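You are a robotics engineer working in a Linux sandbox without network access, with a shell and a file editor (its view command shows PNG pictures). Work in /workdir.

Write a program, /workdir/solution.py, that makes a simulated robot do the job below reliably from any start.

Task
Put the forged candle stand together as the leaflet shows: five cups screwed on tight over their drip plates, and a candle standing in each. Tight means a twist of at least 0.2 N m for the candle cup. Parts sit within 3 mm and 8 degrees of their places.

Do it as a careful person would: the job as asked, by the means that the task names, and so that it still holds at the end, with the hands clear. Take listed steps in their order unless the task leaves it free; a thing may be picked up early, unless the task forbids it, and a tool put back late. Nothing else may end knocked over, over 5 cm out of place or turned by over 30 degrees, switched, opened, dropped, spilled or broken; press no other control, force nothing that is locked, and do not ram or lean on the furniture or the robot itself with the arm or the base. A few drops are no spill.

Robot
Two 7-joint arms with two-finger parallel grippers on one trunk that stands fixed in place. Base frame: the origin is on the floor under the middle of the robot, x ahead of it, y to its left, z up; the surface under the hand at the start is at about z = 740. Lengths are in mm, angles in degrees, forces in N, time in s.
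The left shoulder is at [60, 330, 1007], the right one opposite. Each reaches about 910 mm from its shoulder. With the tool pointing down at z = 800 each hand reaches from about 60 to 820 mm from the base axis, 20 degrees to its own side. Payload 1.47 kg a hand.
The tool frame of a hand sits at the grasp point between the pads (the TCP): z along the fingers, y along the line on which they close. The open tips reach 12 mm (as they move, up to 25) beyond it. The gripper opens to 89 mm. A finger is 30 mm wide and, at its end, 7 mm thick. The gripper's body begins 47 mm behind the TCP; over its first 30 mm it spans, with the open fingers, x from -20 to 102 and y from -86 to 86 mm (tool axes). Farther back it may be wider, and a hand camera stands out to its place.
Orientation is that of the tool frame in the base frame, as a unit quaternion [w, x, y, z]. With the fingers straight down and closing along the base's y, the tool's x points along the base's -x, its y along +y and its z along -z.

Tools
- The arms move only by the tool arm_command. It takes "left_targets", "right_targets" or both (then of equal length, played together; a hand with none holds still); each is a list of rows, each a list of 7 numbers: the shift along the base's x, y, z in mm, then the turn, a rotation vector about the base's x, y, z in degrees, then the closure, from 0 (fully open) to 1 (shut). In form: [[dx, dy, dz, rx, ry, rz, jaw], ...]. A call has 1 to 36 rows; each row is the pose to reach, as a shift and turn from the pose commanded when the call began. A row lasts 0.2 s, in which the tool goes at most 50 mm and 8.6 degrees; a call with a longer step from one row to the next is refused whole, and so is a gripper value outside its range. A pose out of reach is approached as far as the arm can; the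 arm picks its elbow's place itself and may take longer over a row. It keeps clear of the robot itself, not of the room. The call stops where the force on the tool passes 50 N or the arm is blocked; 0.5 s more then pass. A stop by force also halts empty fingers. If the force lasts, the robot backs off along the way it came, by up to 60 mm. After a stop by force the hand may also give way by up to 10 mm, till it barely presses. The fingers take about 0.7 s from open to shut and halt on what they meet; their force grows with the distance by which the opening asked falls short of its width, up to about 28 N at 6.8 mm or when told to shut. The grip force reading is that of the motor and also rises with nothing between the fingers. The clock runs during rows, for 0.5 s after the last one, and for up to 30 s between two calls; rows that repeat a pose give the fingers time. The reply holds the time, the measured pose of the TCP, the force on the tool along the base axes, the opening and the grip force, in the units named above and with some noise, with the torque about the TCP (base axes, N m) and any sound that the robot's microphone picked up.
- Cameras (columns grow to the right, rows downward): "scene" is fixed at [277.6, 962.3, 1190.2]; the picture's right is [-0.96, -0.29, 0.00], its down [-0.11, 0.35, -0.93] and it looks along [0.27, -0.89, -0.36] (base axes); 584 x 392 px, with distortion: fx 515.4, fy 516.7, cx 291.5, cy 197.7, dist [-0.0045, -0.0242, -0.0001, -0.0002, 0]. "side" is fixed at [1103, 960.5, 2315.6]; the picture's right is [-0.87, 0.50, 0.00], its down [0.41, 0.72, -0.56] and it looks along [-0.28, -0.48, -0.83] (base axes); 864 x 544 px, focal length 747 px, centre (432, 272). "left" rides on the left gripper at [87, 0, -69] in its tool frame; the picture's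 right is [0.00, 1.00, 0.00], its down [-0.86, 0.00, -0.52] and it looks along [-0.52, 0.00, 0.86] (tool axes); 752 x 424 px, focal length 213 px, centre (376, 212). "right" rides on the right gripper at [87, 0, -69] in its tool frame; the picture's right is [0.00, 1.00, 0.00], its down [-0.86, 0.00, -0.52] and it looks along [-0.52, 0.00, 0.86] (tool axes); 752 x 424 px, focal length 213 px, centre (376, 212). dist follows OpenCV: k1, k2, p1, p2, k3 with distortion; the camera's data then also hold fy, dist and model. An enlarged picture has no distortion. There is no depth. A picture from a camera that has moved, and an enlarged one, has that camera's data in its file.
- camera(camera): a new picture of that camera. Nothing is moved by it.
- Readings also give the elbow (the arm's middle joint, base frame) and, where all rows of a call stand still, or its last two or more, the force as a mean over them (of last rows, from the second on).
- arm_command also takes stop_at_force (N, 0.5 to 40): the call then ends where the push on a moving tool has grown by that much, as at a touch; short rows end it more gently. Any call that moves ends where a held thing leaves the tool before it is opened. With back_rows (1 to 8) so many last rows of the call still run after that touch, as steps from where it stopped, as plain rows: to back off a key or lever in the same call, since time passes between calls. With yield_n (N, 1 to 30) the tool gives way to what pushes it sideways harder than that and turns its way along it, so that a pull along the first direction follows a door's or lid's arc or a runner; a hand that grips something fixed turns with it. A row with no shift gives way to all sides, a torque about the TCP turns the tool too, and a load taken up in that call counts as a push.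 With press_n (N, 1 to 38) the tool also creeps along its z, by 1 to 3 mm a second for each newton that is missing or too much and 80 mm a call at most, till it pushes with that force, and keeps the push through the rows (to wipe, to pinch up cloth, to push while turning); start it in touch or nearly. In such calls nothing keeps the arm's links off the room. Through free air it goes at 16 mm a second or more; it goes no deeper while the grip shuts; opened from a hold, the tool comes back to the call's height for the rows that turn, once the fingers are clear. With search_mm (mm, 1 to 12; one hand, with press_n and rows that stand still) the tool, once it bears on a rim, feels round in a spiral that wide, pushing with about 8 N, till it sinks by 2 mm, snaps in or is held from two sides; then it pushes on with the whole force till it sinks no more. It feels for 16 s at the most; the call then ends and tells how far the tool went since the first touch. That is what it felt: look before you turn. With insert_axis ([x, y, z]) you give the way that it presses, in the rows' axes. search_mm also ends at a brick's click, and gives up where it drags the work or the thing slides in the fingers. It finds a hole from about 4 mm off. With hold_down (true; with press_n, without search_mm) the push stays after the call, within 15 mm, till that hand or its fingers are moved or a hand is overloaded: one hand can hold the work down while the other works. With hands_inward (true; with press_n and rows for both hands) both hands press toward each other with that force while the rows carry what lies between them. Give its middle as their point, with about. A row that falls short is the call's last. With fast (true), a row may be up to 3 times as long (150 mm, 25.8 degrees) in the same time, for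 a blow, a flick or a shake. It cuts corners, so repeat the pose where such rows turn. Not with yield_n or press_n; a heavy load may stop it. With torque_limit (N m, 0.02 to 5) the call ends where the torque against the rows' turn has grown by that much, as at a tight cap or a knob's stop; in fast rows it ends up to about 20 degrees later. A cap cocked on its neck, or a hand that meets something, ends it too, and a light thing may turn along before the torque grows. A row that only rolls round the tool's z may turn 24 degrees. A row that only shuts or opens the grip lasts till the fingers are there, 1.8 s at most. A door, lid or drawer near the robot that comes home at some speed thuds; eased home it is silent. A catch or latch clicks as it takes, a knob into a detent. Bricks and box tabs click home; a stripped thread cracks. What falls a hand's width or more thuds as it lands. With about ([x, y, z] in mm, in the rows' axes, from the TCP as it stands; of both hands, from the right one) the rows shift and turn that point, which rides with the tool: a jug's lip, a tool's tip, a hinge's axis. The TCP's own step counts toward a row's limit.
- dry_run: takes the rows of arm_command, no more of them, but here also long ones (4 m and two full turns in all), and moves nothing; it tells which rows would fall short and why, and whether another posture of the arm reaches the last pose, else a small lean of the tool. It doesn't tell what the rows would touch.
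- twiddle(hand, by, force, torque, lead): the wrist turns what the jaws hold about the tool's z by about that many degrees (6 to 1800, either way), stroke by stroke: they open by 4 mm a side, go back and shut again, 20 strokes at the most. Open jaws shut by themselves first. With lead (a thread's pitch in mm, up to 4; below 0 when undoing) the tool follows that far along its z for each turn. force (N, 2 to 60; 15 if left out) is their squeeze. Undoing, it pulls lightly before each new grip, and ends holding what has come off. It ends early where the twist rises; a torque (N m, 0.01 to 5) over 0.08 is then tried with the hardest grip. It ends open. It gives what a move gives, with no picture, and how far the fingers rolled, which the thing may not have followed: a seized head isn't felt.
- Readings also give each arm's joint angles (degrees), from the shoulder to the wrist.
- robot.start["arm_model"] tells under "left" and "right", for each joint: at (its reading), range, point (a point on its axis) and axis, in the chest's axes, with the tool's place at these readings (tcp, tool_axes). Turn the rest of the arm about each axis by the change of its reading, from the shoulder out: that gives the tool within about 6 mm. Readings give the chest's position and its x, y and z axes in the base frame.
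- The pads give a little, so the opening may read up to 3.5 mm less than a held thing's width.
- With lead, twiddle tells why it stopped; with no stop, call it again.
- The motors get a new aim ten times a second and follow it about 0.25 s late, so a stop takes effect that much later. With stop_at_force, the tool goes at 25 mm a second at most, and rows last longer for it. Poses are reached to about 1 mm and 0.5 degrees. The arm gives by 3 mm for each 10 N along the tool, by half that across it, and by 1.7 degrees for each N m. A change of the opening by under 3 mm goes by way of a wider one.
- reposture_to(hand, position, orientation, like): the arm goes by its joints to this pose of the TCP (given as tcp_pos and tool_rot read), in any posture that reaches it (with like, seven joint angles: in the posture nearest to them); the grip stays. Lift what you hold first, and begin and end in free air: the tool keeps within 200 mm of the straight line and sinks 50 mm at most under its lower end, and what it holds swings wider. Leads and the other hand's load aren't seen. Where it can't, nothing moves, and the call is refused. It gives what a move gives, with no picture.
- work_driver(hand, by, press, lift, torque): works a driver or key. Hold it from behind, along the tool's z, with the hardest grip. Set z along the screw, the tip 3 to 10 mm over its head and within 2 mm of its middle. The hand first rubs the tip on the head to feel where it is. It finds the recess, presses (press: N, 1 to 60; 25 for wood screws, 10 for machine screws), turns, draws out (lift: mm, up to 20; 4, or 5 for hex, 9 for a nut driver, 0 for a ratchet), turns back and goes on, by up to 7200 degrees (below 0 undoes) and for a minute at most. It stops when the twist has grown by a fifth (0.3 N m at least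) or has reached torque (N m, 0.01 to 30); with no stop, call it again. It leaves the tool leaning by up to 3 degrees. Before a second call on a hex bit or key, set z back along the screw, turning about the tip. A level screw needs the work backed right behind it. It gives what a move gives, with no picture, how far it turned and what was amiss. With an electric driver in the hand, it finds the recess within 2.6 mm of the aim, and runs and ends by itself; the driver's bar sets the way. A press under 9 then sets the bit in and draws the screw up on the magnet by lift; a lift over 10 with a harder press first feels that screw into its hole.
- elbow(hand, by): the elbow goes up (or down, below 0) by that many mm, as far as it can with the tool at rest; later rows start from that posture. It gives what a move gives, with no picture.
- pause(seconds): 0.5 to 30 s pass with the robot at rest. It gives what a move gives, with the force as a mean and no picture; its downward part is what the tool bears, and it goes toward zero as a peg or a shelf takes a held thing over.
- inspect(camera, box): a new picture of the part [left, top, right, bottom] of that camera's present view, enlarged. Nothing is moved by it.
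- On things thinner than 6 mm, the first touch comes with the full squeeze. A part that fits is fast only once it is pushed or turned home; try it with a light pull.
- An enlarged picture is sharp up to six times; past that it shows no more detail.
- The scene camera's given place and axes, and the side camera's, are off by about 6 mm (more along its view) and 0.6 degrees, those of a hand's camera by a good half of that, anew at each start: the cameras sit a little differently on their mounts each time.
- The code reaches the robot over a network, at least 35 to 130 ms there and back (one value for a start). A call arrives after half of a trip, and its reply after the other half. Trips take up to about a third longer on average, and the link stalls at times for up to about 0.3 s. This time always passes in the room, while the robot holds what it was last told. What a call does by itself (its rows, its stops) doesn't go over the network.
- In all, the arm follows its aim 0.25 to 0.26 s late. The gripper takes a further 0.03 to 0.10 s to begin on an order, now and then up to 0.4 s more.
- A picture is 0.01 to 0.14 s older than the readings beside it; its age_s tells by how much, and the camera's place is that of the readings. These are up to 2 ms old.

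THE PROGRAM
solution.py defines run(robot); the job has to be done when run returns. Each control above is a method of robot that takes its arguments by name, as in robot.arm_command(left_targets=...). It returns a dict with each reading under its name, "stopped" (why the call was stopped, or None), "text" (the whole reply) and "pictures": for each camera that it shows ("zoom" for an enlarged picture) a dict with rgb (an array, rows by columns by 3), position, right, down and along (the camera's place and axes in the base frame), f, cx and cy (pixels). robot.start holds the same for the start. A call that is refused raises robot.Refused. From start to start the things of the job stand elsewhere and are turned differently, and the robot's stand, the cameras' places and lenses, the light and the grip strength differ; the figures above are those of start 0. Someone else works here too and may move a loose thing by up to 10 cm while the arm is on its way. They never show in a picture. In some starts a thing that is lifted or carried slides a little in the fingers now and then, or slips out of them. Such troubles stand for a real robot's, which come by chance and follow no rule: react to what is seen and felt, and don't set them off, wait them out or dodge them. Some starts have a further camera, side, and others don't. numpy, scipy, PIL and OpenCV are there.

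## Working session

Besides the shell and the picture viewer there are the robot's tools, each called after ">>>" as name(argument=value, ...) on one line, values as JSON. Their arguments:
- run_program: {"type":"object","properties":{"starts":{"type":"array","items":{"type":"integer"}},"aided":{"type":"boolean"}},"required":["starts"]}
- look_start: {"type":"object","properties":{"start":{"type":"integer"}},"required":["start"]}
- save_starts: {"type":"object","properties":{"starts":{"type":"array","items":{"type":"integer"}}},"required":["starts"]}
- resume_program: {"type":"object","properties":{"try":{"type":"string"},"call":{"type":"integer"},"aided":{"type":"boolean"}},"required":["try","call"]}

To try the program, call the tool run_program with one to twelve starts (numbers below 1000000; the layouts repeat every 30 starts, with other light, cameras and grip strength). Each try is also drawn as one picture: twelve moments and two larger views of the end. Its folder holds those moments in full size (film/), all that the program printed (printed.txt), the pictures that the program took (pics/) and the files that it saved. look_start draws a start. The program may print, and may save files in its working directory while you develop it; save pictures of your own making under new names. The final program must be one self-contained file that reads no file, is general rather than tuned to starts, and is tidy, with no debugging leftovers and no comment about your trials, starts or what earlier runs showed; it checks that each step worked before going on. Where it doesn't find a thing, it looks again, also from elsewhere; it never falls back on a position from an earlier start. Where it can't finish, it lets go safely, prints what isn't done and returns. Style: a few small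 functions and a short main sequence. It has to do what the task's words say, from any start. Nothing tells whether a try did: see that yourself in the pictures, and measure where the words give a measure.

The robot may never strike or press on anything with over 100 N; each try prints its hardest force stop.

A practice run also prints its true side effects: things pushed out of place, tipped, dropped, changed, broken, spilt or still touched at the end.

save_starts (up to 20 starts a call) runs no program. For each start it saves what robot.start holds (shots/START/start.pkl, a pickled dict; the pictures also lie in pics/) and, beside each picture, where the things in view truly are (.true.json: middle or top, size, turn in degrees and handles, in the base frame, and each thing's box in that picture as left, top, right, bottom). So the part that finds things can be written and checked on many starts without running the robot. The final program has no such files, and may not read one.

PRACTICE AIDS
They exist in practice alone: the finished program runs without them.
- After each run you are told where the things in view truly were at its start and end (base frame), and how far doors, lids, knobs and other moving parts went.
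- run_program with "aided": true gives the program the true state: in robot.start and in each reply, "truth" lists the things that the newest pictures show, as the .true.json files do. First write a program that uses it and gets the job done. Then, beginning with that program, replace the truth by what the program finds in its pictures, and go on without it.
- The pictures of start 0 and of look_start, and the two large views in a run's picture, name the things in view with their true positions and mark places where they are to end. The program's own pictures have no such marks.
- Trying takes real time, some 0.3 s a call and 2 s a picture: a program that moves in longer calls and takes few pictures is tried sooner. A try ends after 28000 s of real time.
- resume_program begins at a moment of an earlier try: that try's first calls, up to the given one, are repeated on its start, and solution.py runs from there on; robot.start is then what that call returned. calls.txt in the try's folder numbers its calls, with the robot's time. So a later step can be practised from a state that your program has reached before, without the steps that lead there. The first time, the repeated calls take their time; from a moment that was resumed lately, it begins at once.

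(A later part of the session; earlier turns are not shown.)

```bash
cd /workdir && cat src/c_find.py src/d_hand.py
```

```text
# ---------------------------------------------------------------- finding things

# Logarithms of red/green and green/blue, counted from the colour of the table.
PALETTE = {"table": [(0, 0), (.01, -.03)], "iron": [(-.11, -.22), (-.06, -.13)],
           "wax": [(-.08, .03), (-.03, .1), (.03, .2)], "brown": [(.1, .05)],
           "copper": [(.27, .16), (.39, .23)], "brass": [(.08, .4), (.15, .7)]}
COLOURS = [*PALETTE, "white", "dark"]
CELL = np.array([3., 3., 7.])
CORNER = np.array([130., -750., TABLE + 4])
GRID = (340, 530, 14)


def colours(view):
    """For each pixel its place in COLOURS, from 1; 0 where the gripper shows."""
    image = np.log(cv2.GaussianBlur(view.rgb.astype("f4"), (0, 0), .6) + 10)
    spots = np.mgrid[250:850:8, -500:650:8, TABLE:TABLE + 1].reshape(3, -1).T
    u, v = view.pixel(spots).astype(int).T
    inside = (u > 100) & (u < 650) & (v > 0) & (v < 240)
    red, green, blue = (image - np.median(image[v[inside], u[inside]], 0)).transpose(2, 0, 1)
    found = np.argmin([np.min([np.hypot(1.7 * (red - green - a), green - blue - b) for a, b in shades], 0)
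                       for shades in PALETTE.values()], 0)
    found[(found == 1) & (green > .15)] = COLOURS.index("white")
    found[(found == 0) & (green < -.5)] = COLOURS.index("dark")
    rows, columns = np.mgrid[4:len(found):8, 4:found.shape[1]:8]
    rays = np.c_[(np.c_[columns.ravel(), rows.ravel()] - view.middle) / view.f, np.ones(rows.size)] @ view.axes.T
    free = cv2.erode(view.shows(view.eye + 300 * rays).reshape(rows.shape).astype("u1"), np.ones((3, 3)))
    return (found + 1).astype("u1") * cv2.resize(free, found.shape[::-1], interpolation=cv2.INTER_NEAREST)


def calibrate(views):
    """The error of a camera's mount: that for which its views agree on the grain of the table."""
    middle = np.mean([view.eye[1] for view in views])
    spots = np.mgrid[230:900:1.5, middle - 420:middle + 380:1.5, TABLE:TABLE + 1][..., 0].transpose(1, 2, 0)
    greys = [np.log(view.rgb.astype("f4").mean(2) + 4) for view in views]
    bares = [cv2.erode(cv2.medianBlur((colours(view) == 1).astype("u1"), 3), np.ones((9, 9)), borderValue=0)
             for view in views]
    mount = np.zeros(6)
    for blur in (4, 4, 3, 2, 2, 1.2, 1.2, 1.2, 1.2):
        terms, used = [], []
        for view, grey, bare in zip(views, greys, bares):
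            uv, ray = view.pixel(spots), spots[::3, ::3] - view.eye
            bare = cv2.remap(bare, uv, None, cv2.INTER_NEAREST).astype("f4")
            grey = cv2.remap(grey, uv, None, cv2.INTER_LINEAR) * bare
            grain = np.subtract(*(cv2.GaussianBlur(grey, (0, 0), s) / (cv2.GaussianBlur(bare, (0, 0), s) + 1e-4)
                                  for s in (blur, 2.5 * blur)))
            gx, gy = (g[::3, ::3] for g in np.gradient(grain, 1.5))
            slope = np.dstack([gx, gy, -(gx * ray[..., 0] + gy * ray[..., 1]) / ray[..., 2]])
            terms.append(np.dstack([grain[::3, ::3], slope @ view.axes, np.radians(np.cross(ray, slope)) @ view.axes]))
            used.append((bare[::3, ::3] > 0) & (np.linalg.norm(ray, axis=2) < 520))
        terms, used = np.array(terms), np.array(used)
        terms = (terms - (terms * used[..., None]).sum(0) / (used.sum(0)[..., None] + 1e-6))[used & (used.sum(0) > 1)]
        error, slope = terms[:, 0], terms[:, 1:]
        weighted = slope.T / (1 + (error / 3 / np.median(abs(error))) ** 2)
        mount += 1.5 * np.linalg.solve(weighted @ slope, weighted @ error)
        for view in views:
            view.correct(mount)
    return mount


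def vote(views):
    """For each colour, the share of the views that see it through each cell of a grid over the table."""
    votes = np.zeros((len(COLOURS), GRID[2], *GRID[:2]), "f4")
    spots = np.indices(GRID[:2]).transpose(1, 2, 0) * CELL[:2] + CORNER[:2]
    for view in views:
        found = colours(view)
        weight = np.clip(2.2 - np.linalg.norm(spots - view.eye[:2], axis=2) / 280, 0, 1).astype("f4")
        lens = np.c_[np.eye(3, 2) * view.f, np.r_[view.middle, 1]] @ view.axes.T
        for level in range(GRID[2]):
            warp = lens @ np.c_[(0, CELL[1], 0), (CELL[0], 0, 0), CORNER + level * CELL * UP - view.eye]
            seen = cv2.warpPerspective(found, warp, GRID[1::-1], flags=cv2.INTER_NEAREST | cv2.WARP_INVERSE_MAP)
            for index in range(len(COLOURS)):
                votes[index, level] += (seen == index + 1) * weight
    votes /= np.maximum(votes.sum(0), 1.2)
    return dict(zip(COLOURS, votes.transpose(0, 2, 3, 1)))


def regions(share, least):
    """The cells of each region of at least that many cells in which the share is high."""
    labels, _ = ndimage.label(ndimage.binary_opening(ndimage.uniform_filter(share, 3) > .55, iterations=3))
    return [np.argwhere(labels == label) for label in np.flatnonzero(np.bincount(labels.ravel())[1:] > least) + 1]


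def fixtures(votes):
    """Points on the candle rack, on the plates' board and round the leaflet."""
    points = [NOTHING]
    wood = votes["brown"][..., 1] + votes["copper"][..., 1] + votes["wax"][..., 1] / 2
    for share, least in ((wood, 700), (votes["white"][..., 0], 2500)):
        for cells in regions(share, least):
            middle, sides, turn = cv2.minAreaRect((cells * CELL[:2] + CORNER[:2]).astype("f4"))
            x, y = np.array(sides) / 2 - 3
            height = 260 if share is not wood else 22 if min(sides) < 90 else 8
            box = np.mgrid[-x:x:40j, -y:y:40j, height:0:-20].reshape(3, -1).T
            box = box[(box[:, 2] == height) | (abs(box[:, :2]) > (x - 1, y - 1)).any(1)]
            points.append(apply(shift(*middle, TABLE) @ spin(z=turn), box))
    return np.vstack(points)


def table_top(votes):
    """Which cells are over the table and off the leaflet."""
    top = np.zeros(GRID[:2], "u1")
    top[tuple(max(regions(votes["table"][..., 0], 0), key=len).T)] = 1
    top = ndimage.binary_fill_holes(cv2.morphologyEx(top, cv2.MORPH_CLOSE, np.ones((25, 25))))
    return ndimage.binary_erosion(top, iterations=5)


def resting(name):
    """The ways in which such a thing rests over the origin: first as it is laid out, then as it may fall."""
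    turns = {"foot": (), "plate": (0, 180), "cup": (90, 180), "candle": (0, 90)}.get(name, (90,))
    fallen = [spin(x=turn) @ shift(z=-KINDS[name].height / 2) for turn in turns]
    return [shift(z=TABLE + {"plate": 16, "candle": 5}.get(name, 0)),
            *(shift(z=TABLE - apply(pose, KINDS[name].edges[:, :3])[:, 2].min()) @ pose for pose in fallen)]


def guesses(name, rest, votes, count):
    """The poses at which the shape best fills cells of its colour and has other cells round it."""
    own = {"steel": ("iron", "white", "dark"), "iron": ("iron", "dark")}.get(KINDS[name].colour, [KINDS[name].colour])
    evidence = np.ascontiguousarray(.2 * (sum(votes.values()) - votes["table"]) + .8 * sum(votes[c] for c in own))
    body = thinned(apply(rest, KINDS[name].edges[:, :3]), 4)
    body = body[body[:, 2] < TABLE + 95]
    halo = np.vstack([body + apply(spin(z=turn), (11, 0, 0)) for turn in range(0, 360, 45)])
    halo = halo[cKDTree(body[:, :2]).query(halo[:, :2])[0] > 8]
    if name == "spindle":                   # its sides mirror the table
        body, halo = (points[points[:, 2] > body[:, 2].max() - 8] for points in (body, halo))
    cells = np.argwhere(evidence[..., :8].max(2) > .5)
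    yaws = np.arange(0, 360, 8) if name in SEATS or abs(rest[2, 2]) < .9 else [0]

    def share(points, yaw):
        points = apply(spin(z=yaw), points[np.random.default_rng(0).integers(len(points), size=120)])
        x, y, z = np.round((points - CORNER * UP) / CELL).astype(int).T
        index = (cells @ (GRID[1], 1))[:, None] * GRID[2] + (x * GRID[1] + y) * GRID[2] + z.clip(0)
        return evidence.take(index, mode="clip").mean(1)
    scores = np.array([share(body, yaw) - .6 * share(halo, yaw) for yaw in yaws])
    best, found = scores.max(0), []
    while len(found) < count and best.max(initial=0) > .1:
        index = best.argmax()
        turned = spin(z=yaws[scores[:, index].argmax()]) @ rest
        found.append((best[index], shift(*cells[index] * CELL[:2] + CORNER[:2]) @ turned))
        best[np.linalg.norm(cells - cells[index], axis=1) < 7] = 0
    return found


def nearest_views(views, point, count=5):
    return sorted((view for view in views if view.shows(point[None])[0]),
                  key=lambda view: np.linalg.norm(view.eye - point))[:count]


def erase(votes, points):
    """Takes what lies under or over the points out of the votes."""
    covered = np.zeros(GRID[:2], bool)
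    covered[tuple(np.round((points - CORNER) / CELL).astype(int)[:, :2].clip(0, np.array(GRID[:2]) - 1).T)] = True
    covered = ndimage.binary_dilation(ndimage.binary_fill_holes(ndimage.binary_dilation(covered, iterations=2)))
    for share in votes.values():
        share[covered] = 0


def search(views, votes, wanted, known):
    """The wanted things, by name and number, as far as the views show them beside the known ones."""
    found = []
    for fallen, least in ((False, .9), (False, .6), (True, .55)):
        rated = []
        for name, number in wanted.items():
            missing = number - sum(thing.name == name for thing in found)
            for way, rest in enumerate(resting(name)[:None if fallen else 1] * (missing > 0)):
                for fill, pose in guesses(name, rest, votes, missing + 6):
                    tilt = 15 if fallen else 4 * (name == "candle")
                    turn = 10 * (name in SEATS or abs(rest[2, 2]) < .9)
                    pose, score = fit(KINDS[name].edges, pose, nearest_views(views, pose[:3, 3]),
                                      (7, 7, 4 * fallen, tilt, tilt, turn), blurs=(2, 0), size=50)
                    rated.append((score + fill / 2, name, pose))
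                    LOG.append((fallen, name, way, pose[:3, 3].round(), round(score, 2), round(float(fill), 2)))
        for score, name, pose in sorted(rated, key=lambda entry: -entry[0]):
            thing = Thing(name, pose)
            others = cKDTree(np.vstack([NOTHING, *(other.points() for other in known + found)]))
            if (score > least and sum(other.name == name for other in found) < wanted[name]
                    and np.mean(others.query(thing.points())[0] < 4) < .15):
                found.append(thing)
                thing.score = score
                erase(votes, thing.points()[thing.points()[:, 2] < TABLE + 110])
    return found


# ---------------------------------------------------------------- the hands

UPPER_ARM, FOREARM, REACH = 297.7, 351.2, 640
MARGINS = np.array([2, 3, 6, 2, 3, 6, 3, 8, 10, 8, 8])


class Hand:
    """An arm with its gripper and camera. It may hold a thing, whose pose in tool axes is then hold."""

    def __init__(self, robot, side):
        self.robot, self.side, self.sign = robot, side, 1 if side == "left" else -1
        self.shoulder = np.array([60., 330 * self.sign, 1007])
        self.rest = aim((300, 580 * self.sign, 1060), 50 * self.sign)
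        self.lens = robot.start["pictures"][side]
        self.mount, self.bias, self.lag = np.zeros((3, 6))
        self.held, self.hold, self.jaw = None, None, 0.
        self.read(robot.start)

    def read(self, reply):
        self.reading = shift(*reply[f"{self.side}_tcp_pos"])
        self.reading[:3, :3] = Rotation.from_quat(np.roll(reply[f"{self.side}_tool_rot"], -1)).as_matrix()
        self.pose = nudged(self.reading, self.bias, self.reading[:3, 3])
        self.width, self.force = reply[f"{self.side}_grip_width"], np.array(reply[f"{self.side}_contact_force"])
        if self.held:
            self.held.pose = self.pose @ self.hold
        return reply

    def call(self, tool, **arguments):
        try:
            reply = self.read(getattr(self.robot, tool)(**arguments))
        except self.robot.Refused as refusal:
            raise Trouble(f"the {self.side} hand refused: {refusal}")
        if self.held and self.width < self.held.kind.width / 2:
            name, self.held = self.held.name, None
            raise Trouble(f"the {name} left the fingers")
        return reply

    def send(self, steps, **options):
        rows = [[*map(float, step), self.jaw] for step in steps]
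        return self.call("arm_command", **{f"{self.side}_targets": rows}, **options)["stopped"]

    def grip(self, width):
        self.jaw = float(1 - width / 89)
        self.send([np.zeros(6)])

    def look(self, points=None):
        """A picture, enlarged round the points if there are any. It also tells where the tool truly is."""
        if points is None:
            picture = self.robot.camera(camera=self.side)["pictures"][self.side]
        else:
            rays = apply(np.linalg.inv(self.pose @ CAMERA), points)
            uv = rays[:, :2] / rays[:, 2:].clip(20) * self.lens["f"] + (self.lens["cx"], self.lens["cy"])
            size = np.array(self.lens["rgb"].shape[1::-1])
            half = np.clip(max((np.ptp(uv, axis=0) + 30) / size), 1 / 5, 1) * size / 2
            middle = np.clip((uv.min(0) + uv.max(0)) / 2, half, size - half)
            box = np.r_[middle - half, middle + half].astype(int).tolist()
            picture = self.robot.inspect(camera=self.side, box=box)["pictures"]["zoom"]
        view = View(picture, self.mount, self.width)
        self.bias, self.pose = step_between(self.reading, view.tool), view.tool
        return view

    def joints(self, pose):
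        """Where the flange, the wrist and the raised elbow are for this pose of the tool."""
        flange = pose[:3, 3] - 246.8 * pose[:3, 2]
        back = self.shoulder - flange
        wrist = flange + 76 * unit(back - pose[:3, 2] * (back @ pose[:3, 2]))
        way, span = unit(wrist - self.shoulder), np.linalg.norm(wrist - self.shoulder)
        along = (span ** 2 + UPPER_ARM ** 2 - FOREARM ** 2) / 2 / span
        rise = np.sqrt(max(UPPER_ARM ** 2 - along ** 2, 0))
        return flange, wrist, self.shoulder + along * way + rise * unit(UP - way * way[2])

    def stretch(self, pose):
        return np.linalg.norm(self.joints(pose)[1] - self.shoulder)

    def twist(self, pose):
        """How far the camera is turned from facing away from the shoulder, and the bearing of that way."""
        bearing = heading(pose[:3, 3] - 246.8 * pose[:3, 2] - self.shoulder)
        return wrap(heading(pose[:3, 1]) + 90 - bearing), bearing

    def reaches(self, pose):
        flange, wrist, _ = self.joints(pose)
        return (260 < np.linalg.norm(wrist - self.shoulder) < REACH and abs(self.twist(pose)[0]) < 135
                and np.linalg.norm((wrist - self.shoulder)[:2]) > 150 and flange[0] > 230)

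    def drawn_in(self, pose):
        """The pose moved toward the shoulder as far as the arm needs."""
        for _ in range(6):
            back = self.shoulder - self.joints(pose)[1]
            if back @ back <= REACH ** 2:
                break
            pose = shift(*(back - REACH * unit(back))[:2]) @ pose
        return pose

    def room(self, pose, width, points):
        """The space, beyond a margin, between the arm at this pose and the points or the table."""
        boxes, local = gripper(width), apply(np.linalg.inv(pose), points)
        local = local[np.all(abs(local - (25, 0, -130)) < (125, 125, 195), 1)]
        outside = np.maximum(boxes[:, :1] - local, local - boxes[:, 1:]).clip(0)
        gaps = np.linalg.norm(outside, axis=2).min(1, initial=40)
        floor = (boxes * pose[2, :3]).min(1).sum(1) + pose[2, 3] - TABLE + 30 * (MARGINS < 4)
        room = (np.minimum(gaps, floor) - MARGINS).min()
        flange, wrist, elbow = self.joints(pose)
        points = points[points[:, 2] > min(flange[2], wrist[2], elbow[2]) - 100]
        for a, b in ((flange, wrist), (wrist, elbow)):
            part = np.clip((points - a) @ (b - a) / ((b - a) @ (b - a)), 0, 1)
            room = min(room, np.linalg.norm(points - a - part[:, None] * (b - a), axis=1).min(initial=200) - 65)
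        return room

    def trace(self, corners, pace):
        """Evenly spaced poses through the corners, turning the way that keeps the wrist within its range."""
        poses = []
        for a, b in zip(corners, corners[1:]):
            swing = sum(self.twist(b)) - sum(self.twist(a))
            rest = step_between(a, spin(z=-swing) @ b)[3:]
            way = b[:3, 3] - a[:3, 3]
            count = int(max(np.linalg.norm(way) / pace, np.hypot(swing, np.linalg.norm(rest)) / 7.5)) + 1
            for part in np.arange(1, count + 1) / count:
                pose = spin(z=part * swing) @ spin(*part * rest) @ a
                pose[:3, 3] = a[:3, 3] + part * way
                poses.append(self.drawn_in(pose))
        return poses

    def move(self, *corners, pace=35, touch=None):
        """Goes through the corners. With touch it ends at that force, and tells whether it did."""
        poses = self.trace([self.pose, *corners], pace)
        for index in range(0, len(poses), 22):
            start, some = nudged(self.pose, -self.lag, self.pose[:3, 3]), poses[index:index + 22]
            options = {"stop_at_force": touch} if touch else {}
            stopped = self.send([step_between(start, pose) for pose in some], **options)
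            miss = step_between(some[-1], self.pose)
            self.lag = .7 * miss * (not stopped and abs(miss).max() < 3)
            if stopped and touch and "as much as was asked" in stopped:
                return True
            if stopped and abs(miss).max() > 4:
                raise Trouble(stopped)
        return False

    def route(self, goal, points):
        """The corners of a low way to the goal that is clear of the points, and the room on it."""
        tree, ways = cKDTree(points), []
        load = apply(self.hold, thinned(self.held.outline, 10)) if self.held else NOTHING
        lowest = min(self.pose[2, 3], goal[2, 3])
        for height in np.arange(lowest, 1200, 30):
            corners = [self.drawn_in(shift(z=max(height - end[2, 3], 0)) @ end) for end in (self.pose, goal)] + [goal]
            poses = self.trace([self.pose, *corners], 25)
            rooms = np.array([min(self.room(pose, self.width, points), 30,
                                  tree.query(apply(pose, load), distance_upper_bound=35)[0].min(initial=35) - 5,
                                  apply(pose, load)[:, 2].min(initial=2000) - TABLE) for pose in poses])
            ends = np.min([np.linalg.norm([pose[:3, 3] - end[:3, 3] for pose in poses], axis=1)
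                           for end in (self.pose, goal)], 0)
            ways.append((np.min(rooms - np.minimum(ends / 3, 22)), corners))
            if ways[-1][0] > 0:
                break
        return max(ways, key=first)

    def travel(self, goal, points):
        room, corners = self.route(goal, points)
        if room < -18:
            raise Trouble(f"no clear way for the {self.side} hand")
        self.move(*corners)

    def rests(self):
        return np.linalg.norm(self.pose[:3, 3] - self.rest[:3, 3]) < 20

    def unwind(self):
        """Takes up the working posture, elbow raised and wrist in mid range, at the rest pose."""
        pose = self.rest
        twist, bearing = self.twist(pose)
        self.call("reposture_to", hand=self.side, position=pose[:3, 3].tolist(),
                  orientation=np.roll(Rotation.from_matrix(pose[:3, :3]).as_quat(), 1).tolist(),
                  like=[-self.sign * float(bearing), 0, 0, 115, 0, 60, self.sign * float(twist)])
        self.lag = np.zeros(6)
```

```bash
cd /workdir && cat src/e_scene.py
```

```text
# ---------------------------------------------------------------- the scene

LOOKOUTS = [(360, 480, 120, 10), (720, 480, 60, 10), (540, 600, -60, 40), (720, 300, -60, 25),
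            (720, 180, 0, 25), (480, 240, 0, 25), (360, 120, 30, 25)]


class Scene:
    """The hands, and what they have seen on the table."""

    def __init__(self, robot):
        self.hands = [Hand(robot, side) for side in ("left", "right")]
        self.stand, self.loose, self.fixed, self.spots = None, [], NOTHING, NOTHING
        self.reserved, self.pending = NOTHING, None

    def points(self, *without):
        things = [thing for thing in (self.stand, *self.loose) if thing and thing not in without]
        return np.vstack([self.fixed, *(thing.points() for thing in things)])

    def travel(self, hand, goal):
        """Takes the hand to the goal, after the other one has gone out of its way."""
        for other in self.hands:
            if other is not hand and not other.rests():
                other.travel(other.rest, self.points(other.held))
        hand.travel(goal, self.points(hand.held))

    def look_round(self, hand, offset):
        height = max(1020, self.stand.points()[:, 2].max() + 65 if self.stand else 0)
        views = []
        for x, y, yaw, tilt in LOOKOUTS:
            self.travel(hand, hand.drawn_in(aim((x - offset, y * hand.sign, height), (yaw - offset) * hand.sign, tilt)))
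            if hand.width > 12:
                hand.grip(9)
            views.append(hand.look())
        if not hand.mount.any():
            hand.mount = calibrate(views)
        return views

    def map_table(self, views):
        """Notes the fixtures and the table's top. Returns the votes over it."""
        votes = vote(views)
        self.fixed, top = fixtures(votes), table_top(votes)
        self.spots = np.argwhere(ndimage.binary_erosion(top, iterations=20)[::8, ::8]) * 8 * CELL[:2] + CORNER[:2]
        for share in votes.values():
            share[top == 0] = 0
        return votes

    def find_stand(self, views, votes):
        stand, fits = self.stand or Thing("foot", shift(z=TABLE)), []
        for _, pose in guesses("foot", shift(z=TABLE), votes, 3):
            pose, near = pose @ spin(z=heading(stand.pose[:, 0])), nearest_views(views, pose[:3, 3] + 100 * UP)
            fits.append(fit_turned(stand.edges, pose, near, 9, (4, 2, 0)) if stand.places("long arm")
                        else fit(stand.edges, pose, near, (9, 9, 0, 0, 0, 0), blurs=(4, 2, 0)))
        pose, score = max(fits, key=itemgetter(1), default=(None, 0))
        LOG.append(f"stand {score:.2f}")
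        if score > .3:
            self.stand, stand.pose = stand, pose
            erase(votes, stand.points()[stand.points()[:, 2] < TABLE + 30])
        return score > .3


# ---------------------------------------------------------------- picking up and putting down

TILTS = (0, 15, 25, 35, 45, 55, 65, -20, -35)
Plan = namedtuple("Plan", "hand hold goal")


def pinch(point, yaw, tilt, width, depth):
    """The tool pose that has the point well between the pads, and the fingertips depth under it."""
    inset = depth / (np.cos(np.radians(tilt)) + abs(np.sin(np.radians(tilt))))
    return aim(point, yaw, tilt) @ shift(np.sign(tilt) * max(15.5 - inset, 0), 0, inset - fingertip(width))


def grasps(thing, tilt):
    """The tool poses with this tilt for holding the thing."""
    kind = thing.kind
    point = apply(thing.pose, (0, 0, kind.grip))
    if thing.name in SEATS:
        yaws = heading(thing.pose[:, 0]) + np.array([0, 180])
    else:
        yaws = heading(thing.pose[:, 2]) + np.array([0, 180]) if 30 < lean(thing.pose) < 150 else range(0, 360, 15)
    return [pinch(point, yaw, tilt, kind.width, min(kind.depth, point[2] - TABLE - 2.5)) for yaw in yaws]


def backed(tool, distance=60):
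    return tool @ shift(z=-distance)


def around(points, pose):
    """The points that an arm working at this pose could meet."""
    return points[(np.linalg.norm(points - pose[:3, 3], axis=1) < 260) | (points[:, 2] > TABLE + 70)]


def effort(hand, tool, width, points, rise):
    """How awkward it is to come to this tool pose and to rise from it; infinite if it cannot be done."""
    if not (hand.reaches(tool) and hand.reaches(shift(z=rise) @ tool)):
        return np.inf
    room = min(hand.room(pose, width, points) for pose in (tool, backed(tool)))
    return np.inf if room < 0 else (1.5 * max(10 - room, 0) + max(hand.stretch(tool) - 600, 0) / 4
                                    + abs(hand.twist(tool)[0]) / 15 + 5 * hand.rests())


def ranked(scene, thing, tools, points):
    """Each hand's two easiest of the tool poses, as effort, hand and the thing's pose in the hand."""
    own = thing.points()[np.linalg.norm(thing.points() - tools[0][:3, 3], axis=1) > 45]
    points, best = around(np.r_[points, own], tools[0]), []
    for hand in scene.hands:
        rated = [(effort(hand, tool, thing.kind.width + 18, points, 35), hand, np.linalg.inv(tool) @ thing.pose)
                 for tool in tools]
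        best += sorted(rated, key=first)[:2]
    return [entry for entry in best if entry[0] < np.inf]


def alike(name, pose):
    """The poses in which such a thing is as good as at this pose."""
    poses = [pose @ spin(z=yaw) for yaw in range(0, 360, 180 if name in SEATS else 15)]
    if name in STACK and name not in SEATS:
        poses += [pose @ shift(z=KINDS[name].height) @ spin(x=180) for pose in poses]
    return poses


def plan_carry(scene, thing, place, rise, tilts=TILTS):
    """The easiest way to take the thing to the place, or None."""
    points, best = scene.points(thing), (np.inf, None)
    there = around(points[np.linalg.norm(points[:, :2] - place[:2, 3], axis=1) > 16], place)
    for tilt in tilts:
        for cost, hand, hold in ranked(scene, thing, grasps(thing, tilt), points) if abs(tilt) < best[0] else ():
            for goal in alike(thing.name, place):
                end = goal @ np.linalg.inv(hold)
                if end[2, 2] < -.4 and abs(tilt) + cost < best[0]:
                    total = abs(tilt) + cost + effort(hand, end, thing.kind.width + 14, there, rise)
                    best = min(best, (total, Plan(hand, hold, goal)), key=first)
    return best[1]


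def sight(scene, hand, thing, spread):
    """Finds the thing again, near where it was, in an enlarged picture."""
    near = thing.edges[np.linalg.norm(apply(thing.pose, thing.edges[:, :3]) - hand.pose[:3, 3], axis=1) < 230]
    if thing.name == "candle" and lean(thing.pose) < 30:
        near = near[near[:, 2] > 18]
    view = hand.look(apply(thing.pose, near[:, :3]))
    pose, score = fit(near, thing.pose, [view], spread, scene.points(thing), blurs=(3, 1, 0))
    if score < .4:
        raise Trouble(f"the {thing.name} is not where it was")
    thing.pose = pose


def watch(scene, point, slant, distance, away=0):
    """Takes a camera about so far away, to see the point from that distance and slant. Returns its hand."""
    points, rated = scene.points(), []
    for yaw, tilt, more in np.mgrid[0:360:15, 0:51 - slant:25, 0:101:50].reshape(3, -1).T:
        eye = point + apply(spin(z=yaw) @ spin(y=slant), (distance + more) * UP)
        tool = aim(eye, yaw, tilt) @ shift(*-CAMERA[:3, 3])
        rated += [(tilt + more / 5 + abs(np.linalg.norm(step_between(hand.pose, tool)) - away) / 5
                   + effort(hand, tool, hand.width, points, 0), hand, tool) for hand in scene.hands]
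    cost, hand, tool = min(rated, key=first)
    if cost == np.inf:
        raise Trouble("no hand can look there")
    scene.travel(hand, tool)
    return hand


def look_down_post(scene):
    """Finds how the flat post is turned; only its top shows that well."""
    stand = scene.stand
    points = apply(stand.pose, POST_TOP[:, :3])
    view = watch(scene, points.mean(0), 0, 100).look(points)
    pose, _ = fit(stud(shift(z=191)), stand.pose, [view], (7, 7, 0, 0, 0, 0), blurs=(1.5, .8, 0))
    pose, score = fit_turned(POST_TOP[POST_TOP[:, 2] == 178], pose, [view], .5, (.3, 0))
    if score < .4:
        raise Trouble("the post is not where it was")
    stand.pose = pose


def take(scene, hand, thing, hold):
    """Looks at the thing from close by and closes the fingers on it."""
    scene.travel(hand, backed(thing.pose @ np.linalg.inv(hold)))
    hand.grip(thing.kind.width + 18)
    fallen, tall = lean(thing.pose) > 8, thing.name == "candle"
    turn = 8 * (fallen or thing.name in SEATS)
    sight(scene, hand, thing, (10, 10, 3 * fallen, *[4 * (fallen or tall)] * 2, turn))
    tool = thing.pose @ np.linalg.inv(hold)
    hand.move(backed(tool, 40))
    if hand.move(tool, touch=8) and np.linalg.norm(step_between(tool, hand.pose)[:3]) > 3:
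        raise Trouble(f"the fingers met something on their way to the {thing.name}")
    hand.grip(0)
    hand.held, hand.hold = thing, np.linalg.inv(hand.pose) @ thing.pose
    hand.hold[1, 3] = hold[1, 3]
    if hand.width < thing.kind.width / 2:
        hand.held = None
        raise Trouble(f"the fingers missed the {thing.name}")


def pick_up(scene, thing, plan):
    take(scene, plan.hand, thing, plan.hold)
    scene.loose.remove(thing)
    plan.hand.move(shift(z=35) @ plan.hand.pose, pace=12)


def let_go(hand, distance=50):
    hand.held = None
    hand.grip(min(hand.width + 16, 89))
    hand.move(hand.drawn_in(backed(hand.pose, distance)), pace=20)


def check_hold(hand, view):
    """Finds how the held thing sits between the fingers, and tells by how much that differs from before."""
    thing, before = hand.held, hand.pose @ hand.hold
    pose, score = fit(thing.edges, before, [view], (7, 1, 7, 2, 12, 2), axes=hand.pose[:3, :3], blurs=(2, 1, .4, 0), trust=.1)
    if score < .35:
        raise Trouble(f"the {thing.name} has moved in the fingers")
    thing.pose, hand.hold = pose, np.linalg.inv(hand.pose) @ pose
    return abs(step_between(before, pose)).max()


def put_down(scene, hand, goal):
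    """Stands the held thing on the table."""
    def tool(height):
        return shift(z=height) @ goal @ np.linalg.inv(hand.hold)
    scene.travel(hand, tool(30))
    hand.move(tool(12))
    hand.move(tool(-8), touch=3)
    scene.loose.append(Thing(hand.held.name, goal))
    let_go(hand)


def free_spots(scene, thing):
    """Upright poses on the table with space round them, the nearest first."""
    taken = cKDTree(np.r_[scene.points(thing), scene.reserved][:, :2])
    spots = scene.spots[[min(np.linalg.norm(spot - hand.shoulder[:2]) for hand in scene.hands) < 660
                         and spot[0] > 290 for spot in scene.spots]]
    outline = thinned(thing.outline * (1, 1, 0), 10)
    poses = [shift(*spot, TABLE) @ spin(z=yaw) for spot in spots for yaw in ((0, 45, 90, 135) if thing.name in SEATS else (0,))]
    rated = []
    for pose in poses:
        space = taken.query(apply(pose, outline)[:, :2])[0].min()
        if space > 25:
            rated.append((np.linalg.norm(pose[:2, 3] - thing.pose[:2, 3]) + 10 * max(70 - space, 0), pose))
    return [pose for _, pose in sorted(rated, key=first)]


def park(scene, thing):
    """Moves the thing to a free spot within easy reach; tells whether a hand could."""
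    tilts = [tilt for tilt in TILTS if ranked(scene, thing, grasps(thing, tilt), scene.points(thing))]
    for spot in free_spots(scene, thing)[:60:5] if tilts else ():
        plan = plan_carry(scene, thing, spot, 30, tilts)
        if plan:
            pick_up(scene, thing, plan)
            put_down(scene, plan.hand, plan.goal)
            return True
    return False


def free_hands(scene):
    """Sets down what a hand still holds, and takes both hands to rest."""
    for hand in scene.hands:
        rise = 40
        if hand.held and np.linalg.norm((hand.held.pose - scene.stand.pose)[:2, 3]) < 20:
            rise = max(rise, TABLE + 225 - hand.held.points()[:, 2].min())
        if not hand.rests():
            hand.move(hand.drawn_in(shift(z=rise if scene.stand else max(1040 - hand.pose[2, 3], 0)) @ hand.pose), pace=15)
        if hand.held:
            points, spots = scene.points(), free_spots(scene, hand.held)[:200:10]
            rated = [(index + effort(hand, goal @ np.linalg.inv(hand.hold), hand.width + 16, around(points, goal), 30), goal)
                     for index, spot in enumerate(spots) for goal in alike(hand.held.name, spot)]
            put_down(scene, hand, min(rated, key=first)[1])
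    for hand in scene.hands:
        if scene.stand and not hand.rests():
            hand.travel(hand.rest, scene.points())
        hand.unwind()


# ---------------------------------------------------------------- sliding

def glide(start, end, pace):
    step = step_between(start, end)
    count = int(max(np.linalg.norm(step[:3]), 2.5 * abs(step[5])) / pace) + 1
    return [nudged(start, step * part, start[:3, 3]) for part in np.arange(1, count + 1) / count]


def plan_slide(scene, thing, options, ends, claim):
    """The cheapest slide to one of the ends (cost, pose): its plan, the area it needs and the things in that area.

    The claim, in the thing's own axes, is an area round its end in which nothing else should stand.
    """
    others = [other for other in (scene.stand, *scene.loose) if other is not thing]
    plots = [thinned(points * (1, 1, 0), 5) for points in (scene.fixed, *(other.points() for other in others))]
    owner = np.repeat(np.arange(len(plots)), [len(plot) for plot in plots])
    fees = np.array([3000] + [{"foot": 3000, "plate": 1500, "candle": 1500}.get(other.name, 300 if other.name in SEATS else 100)
                              for other in others])
    outline, plots, rated = thinned(thing.outline * (1, 1, 0), 12), np.vstack(plots), []
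    for cost, end in ends:
        swept = np.vstack([apply(pose, outline) for pose in glide(thing.pose, end, 20)]) * (1, 1, 0)
        area = np.r_[swept, apply(end, claim) * (1, 1, 0)]
        close = cKDTree(area).query(plots, distance_upper_bound=14)[0] < 14
        close[owner == 0] = cKDTree(swept).query(plots[owner == 0], distance_upper_bound=10)[0] < 10
        hit = np.unique(owner[close])
        rated.append((cost + fees[hit].sum(), end, area, [others[index - 1] for index in hit if fees[index] < 1000]))
    holds = sorted(((tilt + cost, hand, hold) for tilt, tools in options
                    for cost, hand, hold in ranked(scene, thing, tools, scene.points(thing))), key=first)
    for _, end, area, blockers in sorted(rated, key=first)[:60]:
        points = scene.points(thing, *blockers)
        for _, hand, hold in holds:
            if all(effort(hand, pose @ np.linalg.inv(hold), 30, points, 0) < np.inf for pose in glide(thing.pose, end, 60)[::-1]):
                return Plan(hand, hold, end), area, blockers
    raise Trouble(f"no way to slide the {thing.name} within reach")


def slide(scene, thing, options, ends, claim):
    """Clears the way, then draws the thing over the table."""
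    plan, area, blockers = plan_slide(scene, thing, options, ends, claim)
    hand, reserved = plan.hand, scene.reserved
    scene.reserved = np.r_[reserved, area]
    while blockers:
        moved = next((blocker for blocker in blockers if park(scene, blocker)), None)
        if not moved:
            raise Trouble(f"the {blockers[0].name} is in the way of the {thing.name}")
        blockers.remove(moved)
    scene.reserved = reserved
    take(scene, hand, thing, plan.hold)
    try:
        hand.move(*(pose @ np.linalg.inv(hand.hold) for pose in glide(thing.pose, plan.goal, 10)))
    finally:
        thing.pose = shift(*thing.pose[:2, 3], TABLE) @ spin(z=heading(thing.pose[:, 0]))
        let_go(hand)
    sight(scene, hand, thing, (12, 12, 0, 0, 0, 12 * (thing.name in SEATS)))


def bring_foot_in(scene):
    """Slides the foot to where both hands can work straight down on all five seats."""
    foot = scene.stand
    spots = np.mgrid[-170:171:10, -170:171:10, 0:1].reshape(3, -1).T
    across = np.sort(abs(spots[:, :2]), 1)[:, 0]
    claim = spots[(np.linalg.norm(spots, axis=1) < 100) | (across < 55) & (np.hypot(spots[:, 0] / 170, spots[:, 1] / 140) < 1)]
    ends = []
    for x, y in np.mgrid[380:520:20, -140:141:20].reshape(2, -1).T:
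        far = max(np.hypot(x - hand.shoulder[0], y - hand.shoulder[1]) for hand in scene.hands)
        ends += [(max(far - 490, 0) + abs(turn), shift(x, y, TABLE) @ spin(z=heading(foot.pose[:, 0]) + turn))
                 for turn in (0, 30, -30, 60, -60) if far < 560]
    options = [(-tilt / 2, [backed(aim(apply(foot.pose, (0, 0, foot.kind.height - 50 / np.cos(np.radians(tilt)))),
                                       heading(foot.pose[:, 0]) + yaw, tilt), 10) for yaw in range(0, 360, 90)])
               for tilt in (55, 45)]        # held any higher, it would tip
    slide(scene, foot, options, ends, claim)
    look_down_post(scene)
    scene.reserved = apply(foot.pose, claim)


def bring_arm_in(scene, arm):
    """Slides an arm by one of its seats until a hand can take it by the hub."""
    span, rise = SEATS[arm.name]
    options = [(tilt, [pinch(apply(arm.pose, (x, 0, rise - 2)), yaw, tilt, 24, 10) for yaw in range(0, 360, 15)])
               for x in (span, -span) for tilt in TILTS[:6]]
    ends = []
    for x, y, turn in np.mgrid[-210:1:30, -120:121:30, -60:61:20].reshape(3, -1).T:
        moved = Thing(arm.name, nudged(arm.pose, np.array([x, y, 0, 0, 0, turn]), arm.pose[:3, 3]))
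        if any(hand.reaches(shift(15, 0, 40) @ tool) for hand in scene.hands
               for tilt in (0, 25, 35) for tool in grasps(moved, tilt)):
            ends.append((np.hypot(x, y) / 2 + abs(turn), moved.pose))
    slide(scene, arm, options, ends, np.mgrid[-20:21:10, -50:51:10, 0:1].reshape(3, -1).T)
```

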